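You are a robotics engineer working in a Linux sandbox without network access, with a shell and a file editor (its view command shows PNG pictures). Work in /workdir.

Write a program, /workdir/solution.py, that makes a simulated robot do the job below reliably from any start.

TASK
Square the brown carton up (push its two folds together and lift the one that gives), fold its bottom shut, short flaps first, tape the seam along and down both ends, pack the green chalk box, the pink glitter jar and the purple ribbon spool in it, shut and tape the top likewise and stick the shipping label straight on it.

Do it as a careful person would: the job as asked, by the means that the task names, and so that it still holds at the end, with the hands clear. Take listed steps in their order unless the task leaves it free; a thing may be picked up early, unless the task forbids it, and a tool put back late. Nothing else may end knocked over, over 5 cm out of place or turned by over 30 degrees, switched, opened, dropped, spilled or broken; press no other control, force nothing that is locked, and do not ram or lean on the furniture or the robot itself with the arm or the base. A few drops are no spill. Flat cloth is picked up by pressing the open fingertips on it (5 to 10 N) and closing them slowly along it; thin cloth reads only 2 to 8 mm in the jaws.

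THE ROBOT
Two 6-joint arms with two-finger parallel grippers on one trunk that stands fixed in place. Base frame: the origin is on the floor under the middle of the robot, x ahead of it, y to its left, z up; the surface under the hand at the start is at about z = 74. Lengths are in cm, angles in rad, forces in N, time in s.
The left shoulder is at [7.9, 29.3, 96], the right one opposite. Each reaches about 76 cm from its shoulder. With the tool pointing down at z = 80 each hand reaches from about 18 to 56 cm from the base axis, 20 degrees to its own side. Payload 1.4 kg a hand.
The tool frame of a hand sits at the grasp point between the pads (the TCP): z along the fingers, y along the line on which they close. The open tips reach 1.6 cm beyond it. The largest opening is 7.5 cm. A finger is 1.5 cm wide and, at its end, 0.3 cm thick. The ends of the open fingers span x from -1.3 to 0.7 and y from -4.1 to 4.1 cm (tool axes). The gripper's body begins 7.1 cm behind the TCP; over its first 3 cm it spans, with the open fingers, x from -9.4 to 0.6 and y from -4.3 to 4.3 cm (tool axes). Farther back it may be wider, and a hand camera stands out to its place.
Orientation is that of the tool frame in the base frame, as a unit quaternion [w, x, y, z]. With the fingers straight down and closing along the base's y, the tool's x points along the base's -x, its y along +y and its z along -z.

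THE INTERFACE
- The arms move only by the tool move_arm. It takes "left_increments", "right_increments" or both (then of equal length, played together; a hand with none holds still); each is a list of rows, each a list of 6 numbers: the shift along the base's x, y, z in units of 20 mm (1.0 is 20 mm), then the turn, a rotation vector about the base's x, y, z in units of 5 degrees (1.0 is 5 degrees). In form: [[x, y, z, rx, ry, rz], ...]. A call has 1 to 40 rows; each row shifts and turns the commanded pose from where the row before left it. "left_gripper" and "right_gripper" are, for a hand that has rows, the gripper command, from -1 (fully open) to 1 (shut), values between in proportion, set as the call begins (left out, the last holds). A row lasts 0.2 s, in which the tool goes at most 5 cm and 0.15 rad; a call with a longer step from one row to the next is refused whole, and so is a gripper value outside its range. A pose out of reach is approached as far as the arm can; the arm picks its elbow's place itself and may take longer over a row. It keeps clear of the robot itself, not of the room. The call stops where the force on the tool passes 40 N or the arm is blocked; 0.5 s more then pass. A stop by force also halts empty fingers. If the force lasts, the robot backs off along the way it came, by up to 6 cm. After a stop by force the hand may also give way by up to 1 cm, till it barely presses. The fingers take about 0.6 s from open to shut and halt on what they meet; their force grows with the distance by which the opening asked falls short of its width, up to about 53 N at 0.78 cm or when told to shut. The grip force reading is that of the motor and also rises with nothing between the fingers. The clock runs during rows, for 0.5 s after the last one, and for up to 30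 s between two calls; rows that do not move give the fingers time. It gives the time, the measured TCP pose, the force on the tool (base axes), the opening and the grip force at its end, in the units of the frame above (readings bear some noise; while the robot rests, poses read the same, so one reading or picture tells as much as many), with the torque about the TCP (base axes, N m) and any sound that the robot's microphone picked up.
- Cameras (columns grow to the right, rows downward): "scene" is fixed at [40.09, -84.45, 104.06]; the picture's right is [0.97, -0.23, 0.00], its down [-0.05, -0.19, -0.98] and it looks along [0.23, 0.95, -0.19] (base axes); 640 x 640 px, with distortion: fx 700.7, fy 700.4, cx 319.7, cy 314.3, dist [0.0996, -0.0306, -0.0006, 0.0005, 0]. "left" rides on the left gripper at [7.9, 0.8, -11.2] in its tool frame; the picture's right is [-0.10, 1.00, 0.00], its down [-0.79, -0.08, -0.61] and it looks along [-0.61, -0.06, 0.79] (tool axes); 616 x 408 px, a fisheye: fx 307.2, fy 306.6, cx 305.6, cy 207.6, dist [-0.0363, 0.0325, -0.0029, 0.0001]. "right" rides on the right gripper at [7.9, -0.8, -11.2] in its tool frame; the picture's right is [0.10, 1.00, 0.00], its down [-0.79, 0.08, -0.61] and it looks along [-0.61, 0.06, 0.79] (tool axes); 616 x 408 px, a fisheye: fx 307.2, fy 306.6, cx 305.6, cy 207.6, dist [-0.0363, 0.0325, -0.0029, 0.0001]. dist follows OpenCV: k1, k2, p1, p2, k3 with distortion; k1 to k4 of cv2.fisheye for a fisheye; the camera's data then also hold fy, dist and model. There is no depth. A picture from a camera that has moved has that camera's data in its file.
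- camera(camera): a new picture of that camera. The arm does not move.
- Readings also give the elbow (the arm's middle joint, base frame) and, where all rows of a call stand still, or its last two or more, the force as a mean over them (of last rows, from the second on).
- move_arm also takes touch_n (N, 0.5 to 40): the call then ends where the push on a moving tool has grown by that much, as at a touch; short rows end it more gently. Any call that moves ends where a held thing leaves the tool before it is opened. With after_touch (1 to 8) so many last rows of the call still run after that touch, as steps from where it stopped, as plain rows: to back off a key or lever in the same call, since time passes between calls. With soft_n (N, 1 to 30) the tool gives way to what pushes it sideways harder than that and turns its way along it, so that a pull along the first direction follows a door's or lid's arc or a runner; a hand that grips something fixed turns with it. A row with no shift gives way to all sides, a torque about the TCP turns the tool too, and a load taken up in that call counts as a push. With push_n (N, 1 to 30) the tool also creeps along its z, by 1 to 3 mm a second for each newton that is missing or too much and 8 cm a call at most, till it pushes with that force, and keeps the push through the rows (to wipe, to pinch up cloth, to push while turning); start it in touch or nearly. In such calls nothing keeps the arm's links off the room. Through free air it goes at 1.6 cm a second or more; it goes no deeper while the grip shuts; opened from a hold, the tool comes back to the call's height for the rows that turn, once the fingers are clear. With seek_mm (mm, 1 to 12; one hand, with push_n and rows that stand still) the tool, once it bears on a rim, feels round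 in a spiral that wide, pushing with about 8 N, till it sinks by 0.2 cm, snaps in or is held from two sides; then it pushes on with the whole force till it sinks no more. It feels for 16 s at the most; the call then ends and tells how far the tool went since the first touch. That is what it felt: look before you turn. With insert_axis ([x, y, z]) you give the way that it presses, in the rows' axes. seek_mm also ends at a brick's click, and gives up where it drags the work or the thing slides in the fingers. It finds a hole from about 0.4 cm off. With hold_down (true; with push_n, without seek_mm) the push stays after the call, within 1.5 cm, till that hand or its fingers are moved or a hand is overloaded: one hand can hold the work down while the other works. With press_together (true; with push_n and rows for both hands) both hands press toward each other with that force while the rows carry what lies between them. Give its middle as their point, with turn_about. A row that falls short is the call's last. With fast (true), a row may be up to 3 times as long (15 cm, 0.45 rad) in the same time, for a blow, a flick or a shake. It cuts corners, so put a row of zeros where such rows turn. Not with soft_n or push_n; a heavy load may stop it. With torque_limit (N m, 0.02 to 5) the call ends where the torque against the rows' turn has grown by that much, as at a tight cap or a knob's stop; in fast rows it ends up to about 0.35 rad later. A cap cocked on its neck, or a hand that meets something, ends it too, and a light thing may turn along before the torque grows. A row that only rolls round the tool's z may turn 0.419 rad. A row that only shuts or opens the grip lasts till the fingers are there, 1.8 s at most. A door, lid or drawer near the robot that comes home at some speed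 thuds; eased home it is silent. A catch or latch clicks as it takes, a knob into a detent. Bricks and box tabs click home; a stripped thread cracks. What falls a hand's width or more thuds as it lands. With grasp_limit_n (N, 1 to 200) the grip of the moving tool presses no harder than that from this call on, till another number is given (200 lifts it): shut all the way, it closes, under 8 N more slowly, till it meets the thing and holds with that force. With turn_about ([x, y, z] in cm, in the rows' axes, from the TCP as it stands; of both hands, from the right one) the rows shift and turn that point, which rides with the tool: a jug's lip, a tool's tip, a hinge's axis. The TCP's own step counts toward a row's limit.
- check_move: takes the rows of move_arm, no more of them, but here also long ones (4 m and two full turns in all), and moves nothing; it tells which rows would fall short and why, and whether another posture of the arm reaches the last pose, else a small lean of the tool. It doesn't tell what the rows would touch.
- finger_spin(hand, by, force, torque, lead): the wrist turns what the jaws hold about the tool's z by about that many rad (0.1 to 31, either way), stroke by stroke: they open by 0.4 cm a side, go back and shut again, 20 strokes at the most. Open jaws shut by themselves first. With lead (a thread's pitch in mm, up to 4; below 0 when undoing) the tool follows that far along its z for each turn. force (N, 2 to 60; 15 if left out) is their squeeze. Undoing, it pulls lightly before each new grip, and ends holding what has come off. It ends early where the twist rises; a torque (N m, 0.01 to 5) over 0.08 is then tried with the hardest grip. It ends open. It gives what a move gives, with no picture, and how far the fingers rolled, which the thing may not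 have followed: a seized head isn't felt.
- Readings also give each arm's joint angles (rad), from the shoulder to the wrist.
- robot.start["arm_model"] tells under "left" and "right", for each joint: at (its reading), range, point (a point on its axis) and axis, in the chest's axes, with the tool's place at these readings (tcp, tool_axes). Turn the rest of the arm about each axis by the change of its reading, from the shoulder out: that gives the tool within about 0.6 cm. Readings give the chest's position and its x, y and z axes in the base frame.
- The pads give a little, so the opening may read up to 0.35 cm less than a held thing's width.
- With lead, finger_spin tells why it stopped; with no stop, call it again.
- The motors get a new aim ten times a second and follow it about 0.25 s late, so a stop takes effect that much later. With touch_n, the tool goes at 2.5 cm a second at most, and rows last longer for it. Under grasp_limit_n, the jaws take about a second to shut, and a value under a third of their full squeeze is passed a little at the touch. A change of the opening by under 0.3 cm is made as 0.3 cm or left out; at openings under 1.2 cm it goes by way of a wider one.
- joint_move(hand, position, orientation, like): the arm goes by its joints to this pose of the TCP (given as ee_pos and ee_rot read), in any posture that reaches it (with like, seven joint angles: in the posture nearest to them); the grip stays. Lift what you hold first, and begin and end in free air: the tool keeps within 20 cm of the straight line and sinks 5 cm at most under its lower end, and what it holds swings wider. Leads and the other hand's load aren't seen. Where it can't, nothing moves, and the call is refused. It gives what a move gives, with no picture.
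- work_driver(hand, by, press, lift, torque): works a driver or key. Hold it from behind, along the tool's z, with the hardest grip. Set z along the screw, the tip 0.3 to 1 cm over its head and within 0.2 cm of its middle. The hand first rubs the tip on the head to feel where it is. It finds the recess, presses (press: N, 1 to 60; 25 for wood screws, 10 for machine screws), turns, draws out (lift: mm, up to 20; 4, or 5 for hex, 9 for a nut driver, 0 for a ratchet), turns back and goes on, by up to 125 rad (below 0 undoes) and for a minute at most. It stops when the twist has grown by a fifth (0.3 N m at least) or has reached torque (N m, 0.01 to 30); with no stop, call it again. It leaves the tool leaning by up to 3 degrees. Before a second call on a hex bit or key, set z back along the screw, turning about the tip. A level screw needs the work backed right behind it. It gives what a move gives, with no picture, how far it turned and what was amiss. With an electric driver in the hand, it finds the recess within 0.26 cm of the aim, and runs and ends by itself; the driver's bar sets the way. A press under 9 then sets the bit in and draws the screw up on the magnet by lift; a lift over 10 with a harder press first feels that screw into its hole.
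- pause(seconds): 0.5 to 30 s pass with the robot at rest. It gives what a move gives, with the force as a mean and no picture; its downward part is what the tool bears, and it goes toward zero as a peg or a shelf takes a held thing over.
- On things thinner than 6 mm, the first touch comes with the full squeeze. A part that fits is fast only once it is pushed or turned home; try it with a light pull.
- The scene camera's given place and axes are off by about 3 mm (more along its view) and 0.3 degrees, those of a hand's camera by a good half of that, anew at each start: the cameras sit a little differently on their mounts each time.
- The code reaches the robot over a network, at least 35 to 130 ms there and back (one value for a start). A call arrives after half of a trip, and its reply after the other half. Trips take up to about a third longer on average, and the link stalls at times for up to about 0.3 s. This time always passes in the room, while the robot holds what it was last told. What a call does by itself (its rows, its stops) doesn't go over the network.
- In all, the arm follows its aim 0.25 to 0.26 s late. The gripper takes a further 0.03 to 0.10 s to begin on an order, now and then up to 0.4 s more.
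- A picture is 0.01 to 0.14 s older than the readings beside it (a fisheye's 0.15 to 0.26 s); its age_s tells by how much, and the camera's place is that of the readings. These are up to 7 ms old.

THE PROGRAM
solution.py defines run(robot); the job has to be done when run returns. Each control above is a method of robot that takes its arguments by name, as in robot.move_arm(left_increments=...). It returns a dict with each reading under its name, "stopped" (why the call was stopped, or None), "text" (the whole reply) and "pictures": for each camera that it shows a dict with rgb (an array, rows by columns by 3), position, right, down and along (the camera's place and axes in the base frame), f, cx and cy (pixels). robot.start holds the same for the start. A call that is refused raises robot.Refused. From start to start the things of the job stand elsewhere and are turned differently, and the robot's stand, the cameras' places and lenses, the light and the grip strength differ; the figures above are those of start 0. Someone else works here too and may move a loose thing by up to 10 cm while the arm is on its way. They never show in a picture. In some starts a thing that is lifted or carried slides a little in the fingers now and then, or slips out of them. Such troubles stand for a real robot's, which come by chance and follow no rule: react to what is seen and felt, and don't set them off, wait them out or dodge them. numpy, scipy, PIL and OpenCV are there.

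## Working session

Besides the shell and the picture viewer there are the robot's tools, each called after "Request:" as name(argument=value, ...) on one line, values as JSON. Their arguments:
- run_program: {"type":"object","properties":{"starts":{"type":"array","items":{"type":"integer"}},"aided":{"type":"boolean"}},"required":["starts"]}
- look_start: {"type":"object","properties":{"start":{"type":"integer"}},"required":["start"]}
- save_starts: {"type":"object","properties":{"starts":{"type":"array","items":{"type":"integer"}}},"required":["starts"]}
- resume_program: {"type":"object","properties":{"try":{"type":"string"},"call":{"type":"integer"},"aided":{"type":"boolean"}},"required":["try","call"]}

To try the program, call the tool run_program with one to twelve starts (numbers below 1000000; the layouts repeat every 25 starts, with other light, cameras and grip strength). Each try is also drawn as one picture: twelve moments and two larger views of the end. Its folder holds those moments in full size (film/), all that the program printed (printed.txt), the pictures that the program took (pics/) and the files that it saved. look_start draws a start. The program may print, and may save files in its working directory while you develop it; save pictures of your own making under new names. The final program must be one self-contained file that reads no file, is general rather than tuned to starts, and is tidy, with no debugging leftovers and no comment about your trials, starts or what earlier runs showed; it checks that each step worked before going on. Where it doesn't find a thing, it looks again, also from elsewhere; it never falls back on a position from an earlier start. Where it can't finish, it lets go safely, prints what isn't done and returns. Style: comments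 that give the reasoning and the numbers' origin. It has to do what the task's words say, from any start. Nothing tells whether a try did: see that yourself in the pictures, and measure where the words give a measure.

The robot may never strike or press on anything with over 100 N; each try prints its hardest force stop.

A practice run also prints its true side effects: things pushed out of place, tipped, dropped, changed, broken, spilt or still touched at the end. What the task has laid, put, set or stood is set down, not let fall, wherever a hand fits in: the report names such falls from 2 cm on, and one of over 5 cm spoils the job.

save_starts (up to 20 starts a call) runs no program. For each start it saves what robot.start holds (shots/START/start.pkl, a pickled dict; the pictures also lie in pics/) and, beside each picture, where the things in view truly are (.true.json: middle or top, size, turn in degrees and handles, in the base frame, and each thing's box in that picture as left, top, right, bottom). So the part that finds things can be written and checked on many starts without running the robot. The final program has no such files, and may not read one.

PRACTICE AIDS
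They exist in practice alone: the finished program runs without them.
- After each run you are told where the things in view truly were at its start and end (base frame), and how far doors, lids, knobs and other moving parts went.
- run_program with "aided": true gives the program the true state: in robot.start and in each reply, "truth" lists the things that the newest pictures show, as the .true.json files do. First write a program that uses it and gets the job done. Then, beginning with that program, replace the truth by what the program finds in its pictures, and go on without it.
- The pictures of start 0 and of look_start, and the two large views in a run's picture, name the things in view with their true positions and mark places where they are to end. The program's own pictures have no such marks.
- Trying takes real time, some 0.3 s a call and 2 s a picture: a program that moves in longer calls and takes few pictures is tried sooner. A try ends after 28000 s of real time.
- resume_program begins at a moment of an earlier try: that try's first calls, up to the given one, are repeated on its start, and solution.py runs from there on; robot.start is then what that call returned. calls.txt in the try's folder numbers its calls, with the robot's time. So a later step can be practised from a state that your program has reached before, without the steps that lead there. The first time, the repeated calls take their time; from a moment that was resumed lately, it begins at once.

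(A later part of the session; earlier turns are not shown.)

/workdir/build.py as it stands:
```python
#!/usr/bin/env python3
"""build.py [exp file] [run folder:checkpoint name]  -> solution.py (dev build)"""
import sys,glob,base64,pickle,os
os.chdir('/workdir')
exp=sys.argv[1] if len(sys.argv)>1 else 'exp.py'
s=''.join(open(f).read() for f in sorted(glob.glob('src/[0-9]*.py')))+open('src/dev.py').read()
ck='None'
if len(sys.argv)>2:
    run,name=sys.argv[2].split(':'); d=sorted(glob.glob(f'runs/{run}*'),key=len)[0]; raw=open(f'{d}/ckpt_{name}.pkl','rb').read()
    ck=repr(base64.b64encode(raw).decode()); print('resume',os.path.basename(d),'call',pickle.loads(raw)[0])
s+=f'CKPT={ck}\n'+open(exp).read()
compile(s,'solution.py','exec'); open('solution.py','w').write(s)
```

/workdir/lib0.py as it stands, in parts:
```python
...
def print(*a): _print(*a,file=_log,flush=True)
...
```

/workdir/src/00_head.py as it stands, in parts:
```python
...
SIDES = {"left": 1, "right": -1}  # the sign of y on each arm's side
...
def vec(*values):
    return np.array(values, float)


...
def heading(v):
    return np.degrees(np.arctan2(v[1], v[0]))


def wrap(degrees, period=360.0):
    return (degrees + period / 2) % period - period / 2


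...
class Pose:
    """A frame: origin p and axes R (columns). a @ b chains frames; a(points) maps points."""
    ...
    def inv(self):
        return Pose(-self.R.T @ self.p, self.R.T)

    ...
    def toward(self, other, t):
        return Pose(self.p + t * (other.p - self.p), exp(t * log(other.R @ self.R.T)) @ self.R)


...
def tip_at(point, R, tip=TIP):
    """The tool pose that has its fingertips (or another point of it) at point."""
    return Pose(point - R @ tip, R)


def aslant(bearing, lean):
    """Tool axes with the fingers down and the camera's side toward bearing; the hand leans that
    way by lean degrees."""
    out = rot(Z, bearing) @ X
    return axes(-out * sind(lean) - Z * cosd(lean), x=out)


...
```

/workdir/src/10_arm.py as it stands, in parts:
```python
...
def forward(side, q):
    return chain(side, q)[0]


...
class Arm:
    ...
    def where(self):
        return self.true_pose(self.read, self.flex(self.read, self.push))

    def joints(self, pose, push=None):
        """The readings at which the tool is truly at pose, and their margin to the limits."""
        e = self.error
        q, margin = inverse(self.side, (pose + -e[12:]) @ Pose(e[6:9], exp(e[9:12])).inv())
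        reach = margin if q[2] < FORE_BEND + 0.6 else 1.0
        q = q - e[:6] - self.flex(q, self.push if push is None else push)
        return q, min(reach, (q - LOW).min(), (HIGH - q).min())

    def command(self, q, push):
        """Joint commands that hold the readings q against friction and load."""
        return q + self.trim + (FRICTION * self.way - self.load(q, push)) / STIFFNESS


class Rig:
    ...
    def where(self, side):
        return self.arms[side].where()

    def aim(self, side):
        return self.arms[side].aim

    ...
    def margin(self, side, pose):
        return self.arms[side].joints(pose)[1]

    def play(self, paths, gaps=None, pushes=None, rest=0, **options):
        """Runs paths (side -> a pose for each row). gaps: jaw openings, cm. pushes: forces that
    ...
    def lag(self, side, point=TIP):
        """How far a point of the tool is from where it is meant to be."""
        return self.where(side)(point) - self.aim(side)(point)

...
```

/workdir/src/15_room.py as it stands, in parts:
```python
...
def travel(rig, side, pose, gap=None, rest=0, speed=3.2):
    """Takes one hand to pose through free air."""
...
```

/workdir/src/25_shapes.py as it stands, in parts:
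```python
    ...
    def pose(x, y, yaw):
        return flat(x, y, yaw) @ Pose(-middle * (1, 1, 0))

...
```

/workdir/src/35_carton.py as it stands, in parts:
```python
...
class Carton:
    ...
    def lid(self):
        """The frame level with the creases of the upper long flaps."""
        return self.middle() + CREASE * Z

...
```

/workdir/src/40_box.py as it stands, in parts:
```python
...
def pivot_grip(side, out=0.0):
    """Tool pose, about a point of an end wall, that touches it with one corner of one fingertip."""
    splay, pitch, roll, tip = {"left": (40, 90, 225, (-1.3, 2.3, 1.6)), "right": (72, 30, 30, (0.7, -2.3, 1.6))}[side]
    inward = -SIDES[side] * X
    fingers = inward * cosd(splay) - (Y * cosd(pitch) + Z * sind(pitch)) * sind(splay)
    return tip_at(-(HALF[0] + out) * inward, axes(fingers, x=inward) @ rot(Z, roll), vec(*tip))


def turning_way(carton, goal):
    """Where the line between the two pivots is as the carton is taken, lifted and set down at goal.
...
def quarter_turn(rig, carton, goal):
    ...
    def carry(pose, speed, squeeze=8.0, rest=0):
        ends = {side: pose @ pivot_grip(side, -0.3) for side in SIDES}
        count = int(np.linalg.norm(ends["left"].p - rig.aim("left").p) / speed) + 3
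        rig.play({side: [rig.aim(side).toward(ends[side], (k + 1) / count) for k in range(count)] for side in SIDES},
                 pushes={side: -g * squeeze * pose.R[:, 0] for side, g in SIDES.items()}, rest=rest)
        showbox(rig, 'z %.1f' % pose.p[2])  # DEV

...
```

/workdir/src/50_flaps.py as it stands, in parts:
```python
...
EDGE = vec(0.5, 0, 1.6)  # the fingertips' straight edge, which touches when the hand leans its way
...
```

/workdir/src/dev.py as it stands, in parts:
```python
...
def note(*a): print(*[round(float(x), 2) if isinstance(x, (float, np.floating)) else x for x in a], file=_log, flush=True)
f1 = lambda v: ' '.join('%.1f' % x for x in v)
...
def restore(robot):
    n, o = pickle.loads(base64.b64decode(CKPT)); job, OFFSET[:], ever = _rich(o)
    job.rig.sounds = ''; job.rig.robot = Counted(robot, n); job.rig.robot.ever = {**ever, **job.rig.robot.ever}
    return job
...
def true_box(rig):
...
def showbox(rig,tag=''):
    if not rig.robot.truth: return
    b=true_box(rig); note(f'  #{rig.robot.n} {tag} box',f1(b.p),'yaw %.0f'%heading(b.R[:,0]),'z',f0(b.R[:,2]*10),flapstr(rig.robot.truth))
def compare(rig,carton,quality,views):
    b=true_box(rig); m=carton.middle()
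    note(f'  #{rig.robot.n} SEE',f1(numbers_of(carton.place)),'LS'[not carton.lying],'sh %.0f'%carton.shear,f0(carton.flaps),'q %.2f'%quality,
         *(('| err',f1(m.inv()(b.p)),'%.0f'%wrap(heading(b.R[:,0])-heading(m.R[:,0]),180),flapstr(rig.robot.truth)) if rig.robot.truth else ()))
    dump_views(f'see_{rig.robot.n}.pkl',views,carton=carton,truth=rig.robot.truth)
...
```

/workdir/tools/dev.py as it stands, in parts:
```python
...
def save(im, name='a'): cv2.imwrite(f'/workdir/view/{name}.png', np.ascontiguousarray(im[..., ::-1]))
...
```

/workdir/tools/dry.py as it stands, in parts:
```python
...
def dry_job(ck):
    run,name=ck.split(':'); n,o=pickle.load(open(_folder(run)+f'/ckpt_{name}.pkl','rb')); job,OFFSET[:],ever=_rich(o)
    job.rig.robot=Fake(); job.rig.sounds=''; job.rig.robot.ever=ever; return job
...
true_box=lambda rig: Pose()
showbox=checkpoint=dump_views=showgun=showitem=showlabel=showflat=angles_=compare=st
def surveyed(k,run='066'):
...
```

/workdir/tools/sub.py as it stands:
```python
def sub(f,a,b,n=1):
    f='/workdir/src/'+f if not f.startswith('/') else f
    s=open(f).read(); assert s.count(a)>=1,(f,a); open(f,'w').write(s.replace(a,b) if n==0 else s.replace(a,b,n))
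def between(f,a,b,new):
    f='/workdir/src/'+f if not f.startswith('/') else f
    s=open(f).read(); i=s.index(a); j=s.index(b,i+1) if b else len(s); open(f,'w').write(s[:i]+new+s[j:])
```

Request:
run_program(starts=[8,13,16], aided=true)

```text
start 8: the program ran to its end; ended at 1027 s after 499 calls; force stops 0; side effects: prize carton back top is still touched; prize carton front top is still touched; prize tape gun is still touched; picture: runs/079_start8/film.png
truly, at the start (base frame, cm): brown carton middle [47.0, -15.0, 74.2], turned -90.0 degrees; green chalk box middle [43.2, 24.5, 75.2], turned 86.0 degrees; brown carton inside top [42.5, -15.0, 81.3], turned -90.0 degrees; pink glitter jar middle [36.2, 15.4, 75.8], turned -156.0 degrees; purple ribbon spool middle [64.9, 1.5, 75.4], turned -24.0 degrees; shipping label middle [58.8, 12.5, 81.5], turned -90.0 degrees; brown carton left bottom flap middle [38.8, -12.0, 74.8], turned to 0.0 degrees (shut 90.0, open 0.0); brown carton front bottom flap middle [38.4, -15.0, 74.2], turned to 0.0 degrees (shut 90.0, open 0.0); brown carton left wall middle [47.0, -12.0, 74.8], turned to 2.0 degrees (shut 90.0, open 0.0); brown carton back bottom flap middle [38.4, -29.0, 75.1], turned to 0.0 degrees (shut 90.0, open 0.0); brown carton back wall middle [47.0, -29.0, 75.1], turned to 178.0 degrees (shut 90.0, open 0.0); brown carton left top flap middle [55.2, -12.0, 74.8], turned to 0.0 degrees (shut 90.0, open 0.0); label feeder middle [62.1, 12.5, 77.7], turned -90.0 degrees; brown carton front top flap middle [55.6, -15.0, 74.2], turned to 0.0 degrees (shut 90.0, open 0.0); brown carton back top flap middle [55.6, -29.0, 75.1], turned to 0.0 degrees (shut 90.0, open 0.0)
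truly, at the end (base frame, cm): brown carton middle [52.4, -12.5, 79.2], turned -40.0 degrees; green chalk box middle [51.7, -21.5, 75.9], turned 139.0 degrees; pink glitter jar middle [47.3, -16.5, 76.4], turned -53.0 degrees; shipping label middle [58.8, 12.5, 81.5], turned -90.0 degrees; brown carton left top flap middle [43.1, -13.7, 83.9], turned to 90.1 degrees (shut 90.0, open 0.0); brown carton back top flap middle [45.9, -21.2, 85.3], turned to 74.2 degrees (shut 90.0, open 0.0); brown carton front top flap middle [50.2, -15.1, 85.1], turned to 77.6 degrees (shut 90.0, open 0.0); blue tape gun middle [63.7, -31.9, 92.9], turned 140.0 degrees; brown carton left wall middle [40.3, -11.6, 79.2], turned to 87.2 degrees (shut 90.0, open 0.0); brown carton back wall middle [43.6, -23.8, 79.2], turned to 92.8 degrees (shut 90.0, open 0.0); brown carton right top flap middle [53.0, -22.5, 83.7], turned to 92.7 degrees (shut 90.0, open 0.0); brown carton right wall middle [55.8, -24.7, 79.2], turned to 87.2 degrees (shut 90.0, open 0.0); leaflet middle [84.4, -22.0, 87.3], turned -90.0 degrees; label feeder middle [62.1, 12.5, 77.7], turned -90.0 degrees
truly, parts that move: brown carton left bottom flap turns from 90 (shut) to 0 (open) degrees: 0 at the start, 0 to 149.1 on the way, 89.7 at the end; brown carton front bottom flap turns from 90 (shut) to 0 (open) degrees: 0 at the start, 0 to 90.4 on the way, 90 at the end; brown carton left wall turns from 90 (shut) to 0 (open) degrees: 2 at the start, 2 to 133.5 on the way, 87.2 at the end; brown carton back bottom flap turns from 90 (shut) to 0 (open) degrees: 0 at the start, -19.7 to 90.4 on the way, 90 at the end; brown carton back wall turns from 90 (shut) to 0 (open) degrees: 178 at the start, 46.5 to 178 on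 the way, 92.8 at the end; brown carton left top flap turns from 90 (shut) to 0 (open) degrees: 0 at the start, 0 to 149.4 on the way, 90.1 at the end; brown carton front top flap turns from 90 (shut) to 0 (open) degrees: 0 at the start, 0 to 77.7 on the way, 77.6 at the end; brown carton back top flap turns from 90 (shut) to 0 (open) degrees: 0 at the start, -1.1 to 76 on the way, 74.2 at the end

start 13: the program ran to its end; ended at 250 s after 121 calls; force stops 0; side effects: none; picture: runs/079_start13/film.png
truly, at the start (base frame, cm): brown carton middle [49.2, -5.8, 74.2], turned -96.0 degrees; green chalk box middle [39.5, 16.3, 75.2], turned -33.0 degrees; brown carton inside top [44.7, -5.3, 81.3], turned -96.0 degrees; pink glitter jar middle [52.9, 12.9, 75.8], turned 92.0 degrees; purple ribbon spool middle [38.4, 30.0, 75.4], turned -95.0 degrees; shipping label middle [56.2, 27.0, 81.5], turned -70.0 degrees; brown carton front bottom flap middle [40.6, -4.9, 74.2], turned to 0.0 degrees (shut 90.0, open 0.0); brown carton left bottom flap middle [41.3, -1.9, 74.8], turned to 0.0 degrees (shut 90.0, open 0.0); brown carton back bottom flap middle [39.2, -18.8, 75.1], turned to 0.0 degrees (shut 90.0, open 0.0); brown carton right bottom flap middle [39.2, -21.8, 74.4], turned to -0.0 degrees (shut 90.0, open 0.0); brown carton left wall middle [49.5, -2.8, 74.8], turned to 2.0 degrees (shut 90.0, open 0.0); brown carton back wall middle [47.7, -19.7, 75.1], turned to 178.0 degrees (shut 90.0, open 0.0); label feeder middle [59.3, 28.1, 77.7], turned -70.0 degrees; brown carton left top flap middle [57.7, -3.6, 74.8], turned to 0.0 degrees (shut 90.0, open 0.0); brown carton front top flap middle [57.8, -6.7, 74.2], turned to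 0.0 degrees (shut 90.0, open 0.0); brown carton back top flap middle [56.3, -20.6, 75.1], turned to 0.0 degrees (shut 90.0, open 0.0)
truly, at the end (base frame, cm): brown carton middle [51.0, -10.4, 74.2], turned -101.0 degrees; green chalk box middle [39.5, 16.3, 75.2], turned -33.0 degrees; brown carton inside top [46.6, -9.5, 81.3], turned -101.0 degrees; pink glitter jar middle [52.9, 12.9, 75.8], turned 92.0 degrees; purple ribbon spool middle [38.4, 30.0, 75.4], turned -95.0 degrees; shipping label middle [56.2, 27.0, 81.5], turned -70.0 degrees; brown carton front bottom flap middle [42.5, -8.7, 74.2], turned to 0.1 degrees (shut 90.0, open 0.0); brown carton left wall middle [51.6, -7.4, 74.8], turned to 2.0 degrees (shut 90.0, open 0.0); brown carton left bottom flap middle [43.5, -5.8, 74.8], turned to 0.0 degrees (shut 90.0, open 0.0); brown carton right wall middle [47.7, -27.1, 74.4], turned to 2.0 degrees (shut 90.0, open 0.0); brown carton back wall middle [48.2, -24.1, 75.1], turned to 178.0 degrees (shut 90.0, open 0.0); brown carton back bottom flap middle [39.8, -22.4, 75.1], turned to 0.0 degrees (shut 90.0, open 0.0); brown carton right bottom flap middle [39.6, -25.5, 74.4], turned to -0.0 degrees (shut 90.0, open 0.0); brown carton front top flap middle [59.4, -12.1, 74.2], turned to 0.0 degrees (shut 90.0, open 0.0); brown carton left top flap middle [59.6, -9.0, 74.8], turned to 0.0 degrees (shut 90.0, open 0.0); brown carton back top flap middle [56.7, -25.8, 75.1], turned to 0.0 degrees (shut 90.0, open 0.0)
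truly, parts that move: brown carton front bottom flap turns from 90 (shut) to 0 (open) degrees: 0 at the start, 0 to 0.1 on the way, 0.1 at the end; brown carton left bottom flap turns from 90 (shut) to 0 (open) degrees: 0 at the start, 0 to 0 on the way, 0 at the end; brown carton back bottom flap turns from 90 (shut) to 0 (open) degrees: 0 at the start, 0 to 0 on the way, 0 at the end; brown carton right bottom flap turns from 90 (shut) to 0 (open) degrees: -0 at the start, -0 to -0 on the way, -0 at the end; brown carton left wall turns from 90 (shut) to 0 (open) degrees: 2 at the start, 2 to 2 on the way, 2 at the end; brown carton back wall turns from 90 (shut) to 0 (open) degrees: 178 at the start, 178 to 178 on the way, 178 at the end; brown carton left top flap turns from 90 (shut) to 0 (open) degrees: 0 at the start, 0 to 0 on the way, 0 at the end; brown carton front top flap turns from 90 (shut) to 0 (open) degrees: 0 at the start, 0 to 0 on the way, 0 at the end

start 16: the program ran to its end; ended at 667 s after 320 calls; force stops 0; side effects: none; picture: runs/079_start16/film.png
truly, at the start (base frame, cm): brown carton middle [49.1, -18.8, 74.2], turned -25.0 degrees; green chalk box middle [47.6, 6.9, 75.2], turned 154.0 degrees; brown carton inside top [47.2, -22.9, 81.3], turned -25.0 degrees; pink glitter jar middle [42.6, 19.6, 75.8], turned 144.0 degrees; purple ribbon spool middle [60.7, -4.2, 75.4], turned 5.0 degrees; shipping label middle [57.7, 25.9, 81.5], turned -99.0 degrees; brown carton left bottom flap middle [42.9, -25.0, 74.8], turned to 0.0 degrees (shut 90.0, open 0.0); brown carton left wall middle [46.4, -17.5, 74.8], turned to 2.0 degrees (shut 90.0, open 0.0); brown carton front bottom flap middle [45.5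, -26.6, 74.2], turned to 0.0 degrees (shut 90.0, open 0.0); brown carton left top flap middle [49.9, -10.1, 74.8], turned to 0.0 degrees (shut 90.0, open 0.0); brown carton front top flap middle [52.8, -11.0, 74.2], turned to 0.0 degrees (shut 90.0, open 0.0); brown carton back bottom flap middle [58.1, -32.6, 75.1], turned to 0.0 degrees (shut 90.0, open 0.0); brown carton back wall middle [61.8, -24.8, 75.1], turned to 178.0 degrees (shut 90.0, open 0.0); label feeder middle [60.9, 25.3, 77.7], turned -99.0 degrees; brown carton back top flap middle [65.5, -16.9, 75.1], turned to 0.0 degrees (shut 90.0, open 0.0)
truly, at the end (base frame, cm): brown carton middle [51.4, -12.8, 88.5], turned -52.0 degrees; green chalk box middle [39.3, 31.1, 75.2], turned 79.0 degrees; brown carton inside top [55.0, -10.1, 81.4], turned -52.0 degrees; pink glitter jar middle [42.6, 19.6, 75.8], turned 144.0 degrees; purple ribbon spool middle [49.9, 37.2, 75.4], turned 3.0 degrees; shipping label middle [57.7, 25.9, 81.5], turned -99.0 degrees; brown carton left top flap middle [38.9, -10.0, 81.3], turned to 0.3 degrees (shut 90.0, open 0.0); brown carton left wall middle [45.4, -5.0, 81.4], turned to 87.3 degrees (shut 90.0, open 0.0); brown carton right wall middle [57.9, -21.1, 81.4], turned to 87.3 degrees (shut 90.0, open 0.0); brown carton front top flap middle [44.6, -18.1, 88.5], turned to 0.6 degrees (shut 90.0, open 0.0); brown carton left bottom flap middle [51.3, -4.9, 81.5], turned to 89.9 degrees (shut 90.0, open 0.0); brown carton right top flap middle [51.3, -26.1, 81.4], turned to -0.0 degrees (shut 90.0, open 0.0); brown carton front bottom flap middle [55.5, -9.7, 85.0], turned to 90.3 degrees (shut 90.0, open 0.0); brown carton back bottom flap middle [55.9, -10.2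, 77.8], turned to 90.2 degrees (shut 90.0, open 0.0); brown carton back top flap middle [45.0, -18.6, 74.3], turned to 1.2 degrees (shut 90.0, open 0.0); brown carton back wall middle [51.9, -13.3, 74.2], turned to 92.7 degrees (shut 90.0, open 0.0)
truly, parts that move: brown carton left bottom flap turns from 90 (shut) to 0 (open) degrees: 0 at the start, 0 to 149.5 on the way, 89.9 at the end; brown carton left wall turns from 90 (shut) to 0 (open) degrees: 2 at the start, 2 to 133.9 on the way, 87.3 at the end; brown carton front bottom flap turns from 90 (shut) to 0 (open) degrees: 0 at the start, -0.8 to 90.3 on the way, 90.3 at the end; brown carton left top flap turns from 90 (shut) to 0 (open) degrees: 0 at the start, 0 to 0.4 on the way, 0.3 at the end; brown carton front top flap turns from 90 (shut) to 0 (open) degrees: 0 at the start, -0.3 to 3.1 on the way, 0.6 at the end; brown carton back bottom flap turns from 90 (shut) to 0 (open) degrees: 0 at the start, -19.3 to 90.3 on the way, 90.2 at the end; brown carton back wall turns from 90 (shut) to 0 (open) degrees: 178 at the start, 46.1 to 178 on the way, 92.7 at the end; brown carton back top flap turns from 90 (shut) to 0 (open) degrees: 0 at the start, 0 to 2.3 on the way, 1.2 at the end
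```

```bash
cd /workdir; sed -n '/===== 7/,$p' runs/079_start8/log.txt | grep -v "behind" | cut -c1-170; echo; tail -22 runs/079_start13/log.txt | cut -c1-200; echo; sed -n '/===== 6/,$p' runs/079_start16/log.txt | cut -c1-200
```

```text
===== 7 pack it
  #330 SEE 36.3 -0.4 57.9 S sh -4 (0 5 0 0) q 0.92 | err -0.4 0.4 -0.1 3 wall 87.2 B -,90,90,90 T 0,0,0,0
  hover chalk box [-0.1 -0.3  1.5] 0.66
#339 chalk box l tip 44.9 21.8 74.7 lag 0.0 0.0 -0.2 (0 0 0) F (1 0 2) g 5.17
    chalk box in box 25.4 4.8 1.2 tilt 0 in hand -2.1 1.1 0.7
  confirm [-0.4 -0.   2.9] 0.87 0.83
#347 in l tip 32.7 -6.6 77.8 lag 0.2 0.1 0.0 (0 0 0) F (1 1 1) g 5.17
  #347  box 35.8 -0.5 79.2 yaw 61 z (0 0 10) wall 87.2 B 90,90,90,90 T -,0,0,0
    chalk box in box -4.9 0.1 4.0 tilt 4 in hand -2.0 0.5 1.0
    chalk box in box -4.9 -0.0 1.9 tilt 0 in hand -5.4 2.0 18.8
  #354 SEE 35.9 -0.6 59.7 S sh -4 (0 5 0 0) q 0.89 | err 0.0 0.2 -0.1 1 wall 87.2 B -,90,90,90 T 0,0,0,0
  hover glitter jar [-0.2  0.2  0. ] 0.55
#363 glitter jar l tip 35.7 32.2 75.7 lag -0.1 -0.1 -0.3 (0 0 0) F (0 1 0) g 4.45
    glitter jar in box 27.9 17.4 1.8 tilt 0 in hand -0.3 -1.4 1.5
  confirm [-0.1  0.1  0.6] 0.83 0.83
#371 in l tip 38.0 0.4 78.1 lag -0.0 -0.3 -0.0 (-1 0 0) F (0 0 2) g 4.45
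  #371  box 35.8 -0.5 79.2 yaw 61 z (0 0 10) wall 87.2 B 90,90,90,90 T 0,0,0,0
    glitter jar in box 1.6 -0.8 4.1 tilt 8 in hand -0.3 -0.8 1.4
    glitter jar in box 1.6 -1.0 2.4 tilt 3 in hand -3.7 -2.6 18.7
  #378 SEE 35.9 -0.6 60.1 S sh -4 (0 5 0 0) q 0.85 | err 0.0 0.2 -0.1 0 wall 87.2 B 90,90,90,- T 0,0,0,0
  hover ribbon spool [1.4 0.4 0. ] 0.63
#387 ribbon spool l tip 37.0 24.6 75.2 lag -0.2 0.1 -0.0 (0 0 0) F (-2 0 2) g 5.06
    ribbon spool in box 21.8 11.9 1.4 tilt 0 in hand 0.3 -0.8 1.5
  confirm [-0.1  0.2  0.4] 0.79 0.79
#395 in l tip 38.7 6.1 78.1 lag -0.0 -0.0 0.0 (0 0 0) F (1 -1 1) g 5.06
  #395  box 35.8 -0.5 79.2 yaw 61 z (0 0 10) wall 87.2 B 90,90,90,90 T 0,-,0,0
    ribbon spool in box 6.6 1.6 4.4 tilt 5 in hand -0.6 -0.9 1.3
    ribbon spool in box 6.5 1.5 2.2 tilt 0 in hand -2.0 -3.0 19.1
  #402 SEE 35.9 -0.6 60.1 S sh -4 (0 5 0 0) q 0.83 | err 0.1 0.2 -0.1 0 wall 87.2 B 90,90,90,- T 0,0,0,0
CKPT 8 402 823.1
===== 8 fold its top
  confirm [-0.1  0.1 -0.3] 0.79 0.79
  #415 SEE 43.3 -10.4 107.3 S sh -4 (0 0 0 0) q 0.91 | err 0.1 0.2 -0.1 1 wall 87.2 B 90,90,90,- T 0,0,0,0
  #428 SEE 48.4 -18.1 140.7 S sh -2 (0 0 0 0) q 0.88 | err 0.1 0.1 -0.1 0 wall 87.2 B 90,-,90,90 T 0,0,0,0
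  confirm [-0.2 -0.2  0.4] 0.79 0.78
  #447 SEE 48.4 -17.8 139.6 S sh -2 (90 90 0 5) q 0.93 | err 0.1 0.3 -0.1 1 wall 87.2 B 90,-,90,- T 93,93,0,0
  confirm [-0.1  0.1  1.1] 0.9 0.89
#452 shut l tip 46.8 -7.5 89.2 lag -0.2 0.2 -0.2 (0 1 0) F (-2 1 2) g 0.26
  #454  box 48.1 -18.1 79.2 yaw 140 z (0 0 10) wall 87.2 B 90,90,90,90 T 90,93,75,0
  #462 SEE 48.0 -17.9 138.0 S sh -5 (90 90 0 40) q 0.91 | err 0.0 0.1 -0.1 1 wall 87.2 B -,90,90,90 T 90,93,40,0
  confirm [-0.1 -0.   1.4] 0.9 0.89
#467 shut l tip 38.1 -18.3 89.3 lag -0.1 0.3 -0.1 (0 0 0) F (-2 3 2) g 0.26
  #469  box 48.1 -17.9 79.2 yaw 139 z (0 0 10) wall 87.2 B -,90,90,90 T 90,93,40,76
  #477 SEE 48.2 -17.8 138.4 S sh -4 (90 90 40 40) q 0.92 | err 0.0 0.1 -0.1 1 wall 87.2 B -,90,90,90 T 90,93,40,41
CKPT 9 477 971.3
===== 9 tape its top
  sees gun [ 51.7 -75.6  -1.2] 0.72 2
  hover gun [ 0.4 -0.2 -0.5] 0.71
#491 gun r tip 33.2 -71.9 74.9 lag -0.2 -0.0 -0.0 (0 0 0) F (0 -1 2) g 2.18
    gun centre off -0.1 -0.1 0.2 yaw -1.0 tilt 1
  confirm [-0.1  0.  -0. ] 0.95 0.94
  STOP 499 stopped in row 8 (left hand): the arm was blocked (hand on something outside); the commanded pose is now the measured one
TROUBLE stopped in row 8 (left hand): the arm was blocked (hand on something outside); the commanded pose is now the measured one ['tape:tape_seam(rig, carton)', 'tape_se

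    gun centre off -1.2 -0.1 -0.2 yaw 11.0 tilt 1
  sees gun [2296.7  233.3   19.6] 0.0 2
  sees gun [ 58.5 -70.1  11.3] 0.7 3
CKPT 2 91 184.0
===== 2 square the carton
  sees flat carton [ 47.2 -12.6  84.6] 0.97 3
  #96 flat [ 47.3 -12.6  84.3] err [ 0.1 -0.1  0. ] 2
  sees flat carton [ 48.  -24.   84.2] 0.97 3
  #110 flat [ 48.1 -24.1  84.3] err [0.1 0.  0.5] 2
#118 table l tip 50.1 -6.3 74.2 lag 0.1 -0.3 1.0 (-1 0 0) F (-6 4 3) g 0.0
#118 table r tip 46.4 -42.3 74.0 lag 0.1 0.0 0.8 (0 0 0) F (-5 3 4) g 0.57
{'left': array([17.9, -0.2,  0.2]), 'right': array([-18.2,  -0.1,   0. ])}
#119 touch l tip 50.2 -6.5 74.6 lag 0.3 -0.2 0.9 (0 0 0) F (-2 2 0) g 0.0
#119 touch r tip 46.8 -41.1 74.1 lag 0.3 -0.9 0.4 (-1 -1 -1) F (1 -4 -1) g 0.59
{'left': array([17.8, -0.3,  0.6]), 'right': array([-17. ,  -0.4,   0.1])}
#120 push l tip 46.2 -13.3 77.3 lag -3.7 -6.8 3.6 (-9 -2 -9) F (2 -1 -2) g 0.0
#120 push r tip 45.6 -34.1 75.3 lag -0.8 6.9 1.8 (12 6 1) F (-3 3 0) g 0.59
{'left': array([10.6,  3. ,  3.3]), 'right': array([-10.2,   1.5,   1.3])}
#121 arc 10 l tip 46.4 -13.4 77.6 lag -3.5 -6.9 3.9 (-10 -2 -9) F (2 -2 -1) g 0.0
#121 arc 10 r tip 45.5 -33.8 77.8 lag -0.9 7.0 2.0 (13 7 0) F (-3 1 0) g 0.59
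      wall 2.0 B 0,-,0,0 T 0,-,0,0
TROUBLE the carton did not open ['square:self.carton = square_up(rig)', 'square_up:raise Trouble("the carton did not open")']

===== 6 turn it over
  confirm [ 0.2 -0.7  0.7] 0.97 0.96
  #317 z 85.6 box 46.9 -14.8 86.1 yaw 138 z (0 0 -10) wall 87.3 B 90,90,90,90 T 0,-,1,1
  #318 z 85.6 box 46.9 -14.8 86.2 yaw 138 z (0 0 -10) wall 87.3 B 90,90,90,90 T 0,-,1,1
  #319 z 91.8 box 43.1 -18.8 86.2 yaw 129 z (-7 -5 5) wall 87.3 B 90,90,90,90 T 0,-,1,1
  STOP 320 stopped in row 11 (left hand): the arm was blocked (hand on something outside); the commanded pose is now the measured one
TROUBLE stopped in row 11 (left hand): the arm was blocked (hand on something outside); the commanded pose is now the measured one ['turn_over:quarter_turn(rig, carton, self.works[0] @ Pose(-3 ', 'qua
```

```bash
cd /workdir; cat tools/mont.py; ls runs/079_start16/film | tr '\n' ' '; ls runs/079_start8/film | tr '\n' ' '; tail -3 runs/079_start16/calls.txt | cut -c1-300; tail -3 runs/079_start8/calls.txt | cut -c1-300
```

```text
import sys, numpy as np
from PIL import Image, ImageDraw
def mont(files, out, cols=3, scale=1.0, labels=None):
    ims=[Image.open(f).convert('RGB') if isinstance(f,str) else Image.fromarray(f) for f in files]
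    ims=[i.resize((int(i.width*scale),int(i.height*scale)),Image.LANCZOS) for i in ims]
    w=max(i.width for i in ims); h=max(i.height for i in ims)
    rows=(len(ims)+cols-1)//cols
    M=Image.new('RGB',(w*cols,h*rows))
    for k,i in enumerate(ims):
        M.paste(i,((k%cols)*w,(k//cols)*h))
        t=labels[k] if labels else (files[k][-40:] if isinstance(files[k],str) else str(k))
        ImageDraw.Draw(M).text(((k%cols)*w+3,(k//cols)*h+3),t,fill=(255,255,0))
    M.save(out)
if __name__=='__main__':
    mont(sys.argv[4:],sys.argv[1],int(sys.argv[2]),float(sys.argv[3]))
00_0s.png 01_43s.png 02_107s.png 03_155s.png 04_197s.png 05_252s.png 06_294s.png 07_370s.png 08_451s.png 09_533s.png 10_630s.png 11_667s.png 00_0s.png 01_105s.png 02_170s.png 03_278s.png 04_431s.png 05_537s.png 06_640s.png 07_716s.png 08_831s.png 09_920s.png 10_949s.png 11_1027s.png 318 658.9 s move_arm
319 663.9 s move_arm
320 667.2 s move_arm
497 1022.5 s move_arm
498 1023.8 s move_arm
499 1026.5 s move_arm
```

View /workdir/runs/079_start8/film.png

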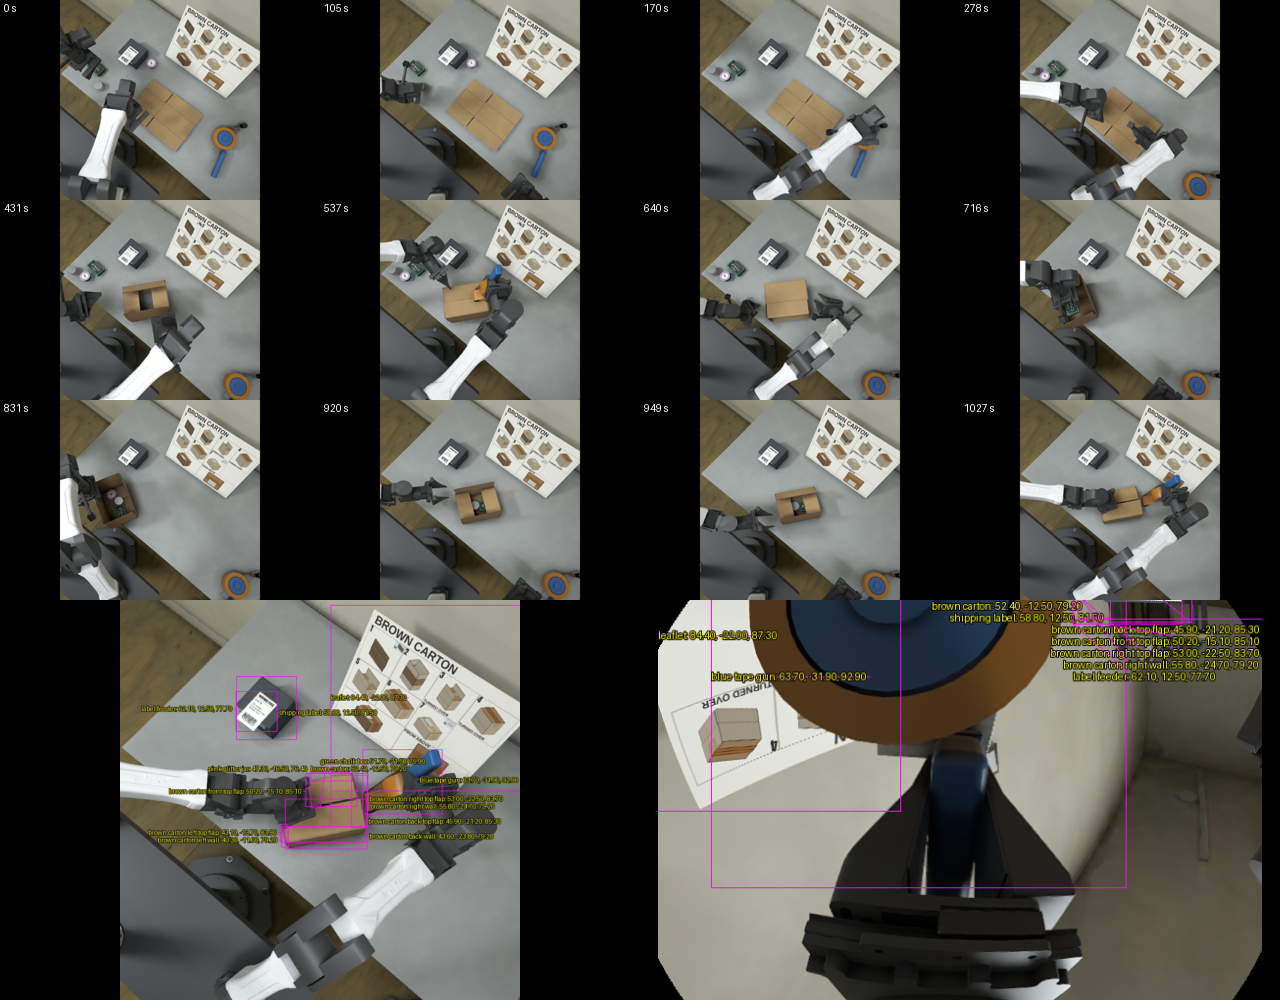

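```bash
cd /workdir; cat > /tmp/h1.py <<'EOF'
exec(open('/workdir/tools/dry.py').read())
job=dry_job('079_start8:9'); rig=job.rig; arm=rig.arms['left']; lid=job.carton.lid()
for x in (4,6,7.5):
  for lean in (40,33,26):
    p=lid@tip_at(vec(x,0,0.2),aslant(0,lean),EDGE); h=lid@tip_at(vec(x,0,7.5),aslant(0,lean),EDGE)
    F=-11.5*Z; q,m=arm.joints(p,F); arm.way=np.sign(q-arm.joints(p+Z,F)[0]); c=arm.command(q,F)
    print(x,lean,'m %.2f hover %.2f'%(m,rig.margin('left',h)),'dist %.1f'%np.linalg.norm(forward('left',c).p-forward('left',q).p),np.round(c-q,2).tolist(),arm.way)
EOF
python3 /tmp/h1.py; rm -f view/a.png; python3 - <<'EOF'
from PIL import Image
im=Image.open('/workdir/runs/079_start16/film.png'); print(im.size); im.crop((0,600,1280,1000)).save('/workdir/view/a.png')
EOF
```

```text
4 40 m 1.00 hover 0.75 dist 9.7 [0.0, 0.09, 0.06, 0.11, -0.01, 0.0] [ 0.  1.  1. -1.  0.  0.]
4 33 m 0.16 hover -0.07 dist 7.2 [0.0, 0.07, 0.06, 0.08, -0.01, 0.0] [ 0. -1.  1. -1.  0.  0.]
4 26 m -0.15 hover -0.38 dist 6.6 [0.0, 0.09, 0.03, 0.05, -0.0, 0.0] [ 0.  1. -1. -1.  0.  0.]
6 40 m 1.00 hover 0.84 dist 9.4 [0.0, 0.09, 0.06, 0.11, -0.01, 0.0] [ 0.  1.  1. -1.  0.  0.]
6 33 m 0.81 hover 0.11 dist 8.3 [0.0, 0.09, 0.06, 0.08, -0.01, 0.0] [ 0.  1.  1. -1.  0.  0.]
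6 26 m 0.04 hover -0.20 dist 5.9 [0.0, 0.07, 0.05, 0.05, -0.01, 0.0] [ 0. -1.  1. -1.  0.  0.]
7.5 40 m 1.00 hover 0.89 dist 9.2 [0.0, 0.09, 0.06, 0.11, -0.01, 0.0] [ 0.  1.  1. -1.  0.  0.]
7.5 33 m 0.87 hover 0.60 dist 8.1 [0.0, 0.09, 0.06, 0.08, -0.01, 0.0] [ 0.  1.  1. -1.  0.  0.]
7.5 26 m 0.18 hover -0.07 dist 5.8 [0.0, 0.06, 0.05, 0.05, -0.01, 0.0] [ 0. -1.  1. -1.  0.  0.]
(1280, 1000)
```

View /workdir/view/a.png

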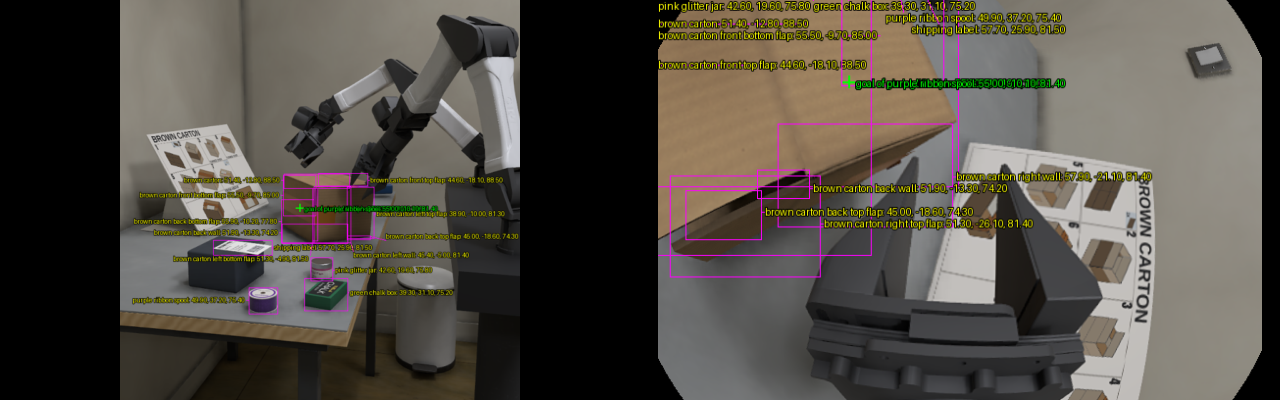

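```bash
cd /workdir; for r in 079_start8 068_start8; do sed -n '/===== 6/,/===== 7/p' runs/$r/log.txt | cut -c1-130 | sed 's/wall.*//'; done; sed -n '/===== 5/,/===== 6/p' runs/079_start16/log.txt | cut -c1-150 | tail -42
```

```text
===== 6 turn it over
  confirm [-0.1  0.   0.7] 0.96 0.96
  #291 z 85.6 box 45.4 -13.3 86.1 yaw 140 z (0 0 -10) 
  #292 z 85.6 box 45.4 -13.3 86.2 yaw 140 z (0 0 -10) 
  #293 z 91.8 box 42.8 -17.0 86.8 yaw 138 z (-7 -7 2) 
  #294 z 91.8 box 48.4 -11.1 87.2 yaw 135 z (-7 -7 1) 
  #295 z 85.5 box 48.8 -10.5 81.3 yaw 135 z (-7 -7 0) 
  #296 z 85.5 box 48.7 -10.4 81.3 yaw 135 z (-7 -7 0) 
  #302 SEE 48.9 -10.6 134.1 L sh -4 (0 0 5 0) q 0.96 | err 0.2 0.0 0.0 1 
  confirm [-0.1 -0.   0.7] 0.97 0.97
  #306 z 81.6 box 48.6 -10.1 81.3 yaw 135 z (-7 -7 0) 
  #307 z 81.6 box 48.6 -10.1 81.4 yaw 134 z (-7 -7 0) 
  #308 z 87.2 box 45.7 -13.3 82.8 yaw 132 z (0 1 10) 
  #309 z 87.2 box 46.3 -12.7 83.1 yaw 135 z (0 0 10) 
  #310 z 83.0 box 46.4 -12.6 79.2 yaw 135 z (0 0 10) 
  #311 z 83.0 box 46.3 -12.5 79.2 yaw 135 z (0 0 10) 
  #317 SEE 46.3 -12.5 133.8 S sh -5 (0 0 5 0) q 0.95 | err 0.0 0.1 -0.1 1 
CKPT 7 317 662.1
===== 7 pack it
===== 6 turn it over
  confirm [-0.2 -0.   0.4] 0.97 0.96
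  #262 z 85.6 box 47.7 -17.2 86.1 yaw 137 z (0 0 -10) 
  #263 z 85.6 box 47.7 -17.2 86.2 yaw 137 z (0 0 -10) 
  #264 z 91.8 box 45.0 -20.6 86.8 yaw 135 z (-7 -7 1) 
  #265 z 91.8 box 49.5 -16.6 87.3 yaw 134 z (-7 -7 1) 
  #266 z 85.5 box 49.8 -16.2 81.4 yaw 134 z (-7 -7 0) 
  #267 z 85.5 box 49.7 -16.2 81.3 yaw 133 z (-7 -7 0) 
  #273 SEE 49.8 -16.3 132.3 L sh -4 (0 0 5 0) q 0.95 | err 0.2 0.1 0.0 1 
  confirm [-0.1  0.   0.7] 0.98 0.97
  #277 z 81.6 box 49.5 -15.9 81.3 yaw 133 z (-7 -7 0) 
  #278 z 81.6 box 49.5 -15.9 81.4 yaw 133 z (-7 -7 0) 
  #279 z 87.2 box 49.5 -16.2 85.3 yaw 133 z (-7 -6 4) 
  #280 z 87.2 box 46.3 -19.2 83.1 yaw 131 z (3 3 9) 
  #281 z 83.0 box 47.7 -18.0 79.2 yaw 131 z (0 0 10) 
  #282 z 83.0 box 47.5 -17.9 79.2 yaw 131 z (0 0 10) 
  #288 SEE 47.6 -18.1 130.6 S sh -4 (0 0 0 0) q 0.93 | err 0.2 -0.1 -0.1 1 
CKPT 7 288 612.1
===== 7 pack it
===== 5 tape its bottom
  sees gun [ 70.3 -52.1  21.6] 0.75 2
  hover gun [0.3 0.4 1.3] 0.78
#237 gun r tip 48.2 -57.3 74.6 lag -0.1 0.1 -0.4 (0 1 0) F (-4 3 1) g 2.16
    gun centre off -0.9 0.3 0.4 yaw 22.0 tilt 1
    gun centre off -1.1 0.3 0.3 yaw 23.0 tilt 1
  sees gun [ 62.7 -58.5  21.5] 0.75 2
  sees gun [ 62.6 -58.4  22.2] 0.75 2
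  hover gun [0.4 0.2 0.1] 0.7
#261 gun r tip 43.8 -62.3 74.9 lag -0.4 -0.2 -0.1 (0 0 0) F (0 0 2) g 2.2
    gun centre off -0.8 0.3 0.2 yaw 21.0 tilt 1
  confirm [ 0.1 -0.9 -1.4] 0.96 0.94
#269 down l tip 44.3 -12.8 92.6 lag 0.1 -0.5 0.8 (-2 -1 0) F (-1 2 15) g 3.96
  #269  box 46.5 -14.7 86.1 yaw 136 z (0 0 -10) wall 87.2 B 90,90,90,90 T 0,-,1,-
    gun centre off -0.4 -0.3 0.4 yaw 132.0 tilt 91
#273 -11.5 -4.1 -10.0 0.0 0.0 at -11.5 0.4 -4.7 box 0.2 0.2  B 90,90,90,90 
#274 -11.5 -4.1 -10.0 5.0 0.0 at -11.6 0.4 -4.8 box 0.2 0.2 rip B 90,90,90,90 
#275 -11.5 -0.9 -10.0 5.0 0.0 at -11.7 0.3 -1.7 box 0.2 0.2 rip B 90,90,90,90 
#276 -11.5 -0.5 -10.0 2.8 0.0 at -11.4 0.3 -1.2 box 0.2 0.2  B 90,90,90,90 
#277 -11.5 -0.1 -10.0 2.8 0.0 at -11.4 0.3 -0.9 box 0.2 0.2  B 90,90,90,90 
#278 -11.2 0.3 -10.0 2.8 0.0 at -11.4 0.3 -0.3 box 0.2 0.2  B 90,90,90,90 
#279 -10.8 0.7 -10.0 2.8 0.0 at -10.7 0.1 0.7 box 0.2 0.2 rip B 90,90,90,90 
#280 -10.4 1.1 -10.0 2.8 0.0 at -7.0 0.5 1.0 box 0.2 0.2  B 90,90,90,90 
#281 -4.0 0.9 -10.0 0.3 5.5 at -4.8 -0.1 1.1 box 0.2 0.2 rip B 90,90,90,90 
#287 2.0 0.9 20.0 0.3 5.5 at 1.5 -0.2 1.2 box 0.2 0.1 rip, rip, rip, rip B 90,90,90,90 
#288 9.3 0.9 55.0 0.3 5.5 at 8.9 -0.0 1.1 box 0.2 0.1 rip, rip, rip, rip, rip B 90,90,90,90 
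#289 9.8 0.9 55.0 0.3 4.5 at 9.4 0.0 1.0 box 0.2 0.1  B 90,90,90,90 
#290 10.3 0.9 55.0 0.3 4.5 at 10.6 -0.2 0.6 box 0.2 0.1  B 90,90,90,90 
#291 10.8 0.9 55.0 0.3 4.5 at 11.8 0.5 -1.9 box 0.2 0.1  B 90,90,90,90 
#292 11.5 -1.8 55.0 -3.0 0.5 at 11.2 0.5 -2.7 box 0.2 0.1  B 90,90,90,90 
#293 11.5 -1.9 55.0 -5.0 0.0 at 11.3 0.4 -2.6 box 0.2 0.1 rip B 90,90,90,90 
#294 11.5 -4.1 55.0 -5.0 0.0 at 11.3 0.1 -4.3 box 0.2 0.1 rip B 90,90,90,90 
#295 11.5 -4.1 27.0 -3.5 0.0 at 11.5 0.1 -4.3 box -0.3 -0.1 snap B 90,90,90,90 
#296 11.5 -4.1 27.0 0.0 0.0 at 11.9 0.2 -4.4 box -0.3 -0.1  B 90,90,90,90 
#297 14.5 -4.1 27.0 0.0 0.0 at 14.5 0.8 -5.1 box -0.3 -0.1  B 90,90,90,90 
    gun centre off -0.7 0.3 0.2 yaw 23.0 tilt 0
  #313 SEE 47.1 -15.2 136.8 S sh 0 (90 90 90 85) q 0.95 | err 0.3 -0.1 0.0 1 wall 87.3 B 90,90,90,90 T 0,-,1,1
CKPT 6 313 647.0
===== 6 turn it over
```

```bash
cd /workdir; python3 - <<'EOF'
exec(open('/workdir/tools/sub.py').read())
sub('40_box.py',"""showbox(rig, 'z %.1f' % pose.p[2])  # DEV""","""showpivots(rig, pose)  # DEV""")
sub('dev.py','def compare(','''def showpivots(rig,pose):
    if not rig.robot.truth: return
    b=true_box(rig); T={'left':vec(-1.3,2.3,1.6),'right':vec(0.7,-2.3,1.6)}
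    note(f'  #{rig.robot.n} z %.1f'%pose.p[2],'box',f1(pose.inv()(b.p)),'yaw %.0f'%wrap(heading(b.R[:,0])-heading(pose.R[:,0]),180),'tilt %.0f'%heading((pose.R.T@b.R[:,2])[[2,1]]),
         *[f'{s[0]} in box {f1(b.inv()(rig.where(s)(T[s])))} lag {f1(pose.R.T@rig.lag(s,T[s]))}' for s in SIDES])
def compare(''')
sub('/workdir/tools/dry.py','showbox=checkpoint','showpivots=showbox=checkpoint')
EOF
cat > exp.py <<'EOF'
def experiment(robot):
    job=restore(robot); rig=job.rig; carton=job.carton
    first, high, over, last = turning_way(carton, job.works[0]@Pose(-3*Y))
    def carry(pose, speed, squeeze=8.0, rest=0):
        ends = {side: pose @ pivot_grip(side, -0.3) for side in SIDES}
        count = int(np.linalg.norm(ends["left"].p - rig.aim("left").p) / speed) + 3
        rig.play({side: [rig.aim(side).toward(ends[side], (k + 1) / count) for k in range(count)] for side in SIDES},
                 pushes={side: -g * squeeze * pose.R[:, 0] for side, g in SIDES.items()}, rest=rest)
        showpivots(rig,pose)
    for side in SIDES:
        travel(rig, side, first @ pivot_grip(side, 3), gap=4.0)
    showpivots(rig,first)
    carry(first, 0.5, 0)
    carry(first, 0.5)
    for t in (0.2,0.4,0.6,0.8,1): carry(first.toward(high,t), 0.6)
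    for t in (0.33,0.66,1): carry(high.toward(over,t), 1.2)
    carry(last,0.4)
EOF
./build.py exp.py 079_start16:6
```

```text
resume 079_start16 call 313
```

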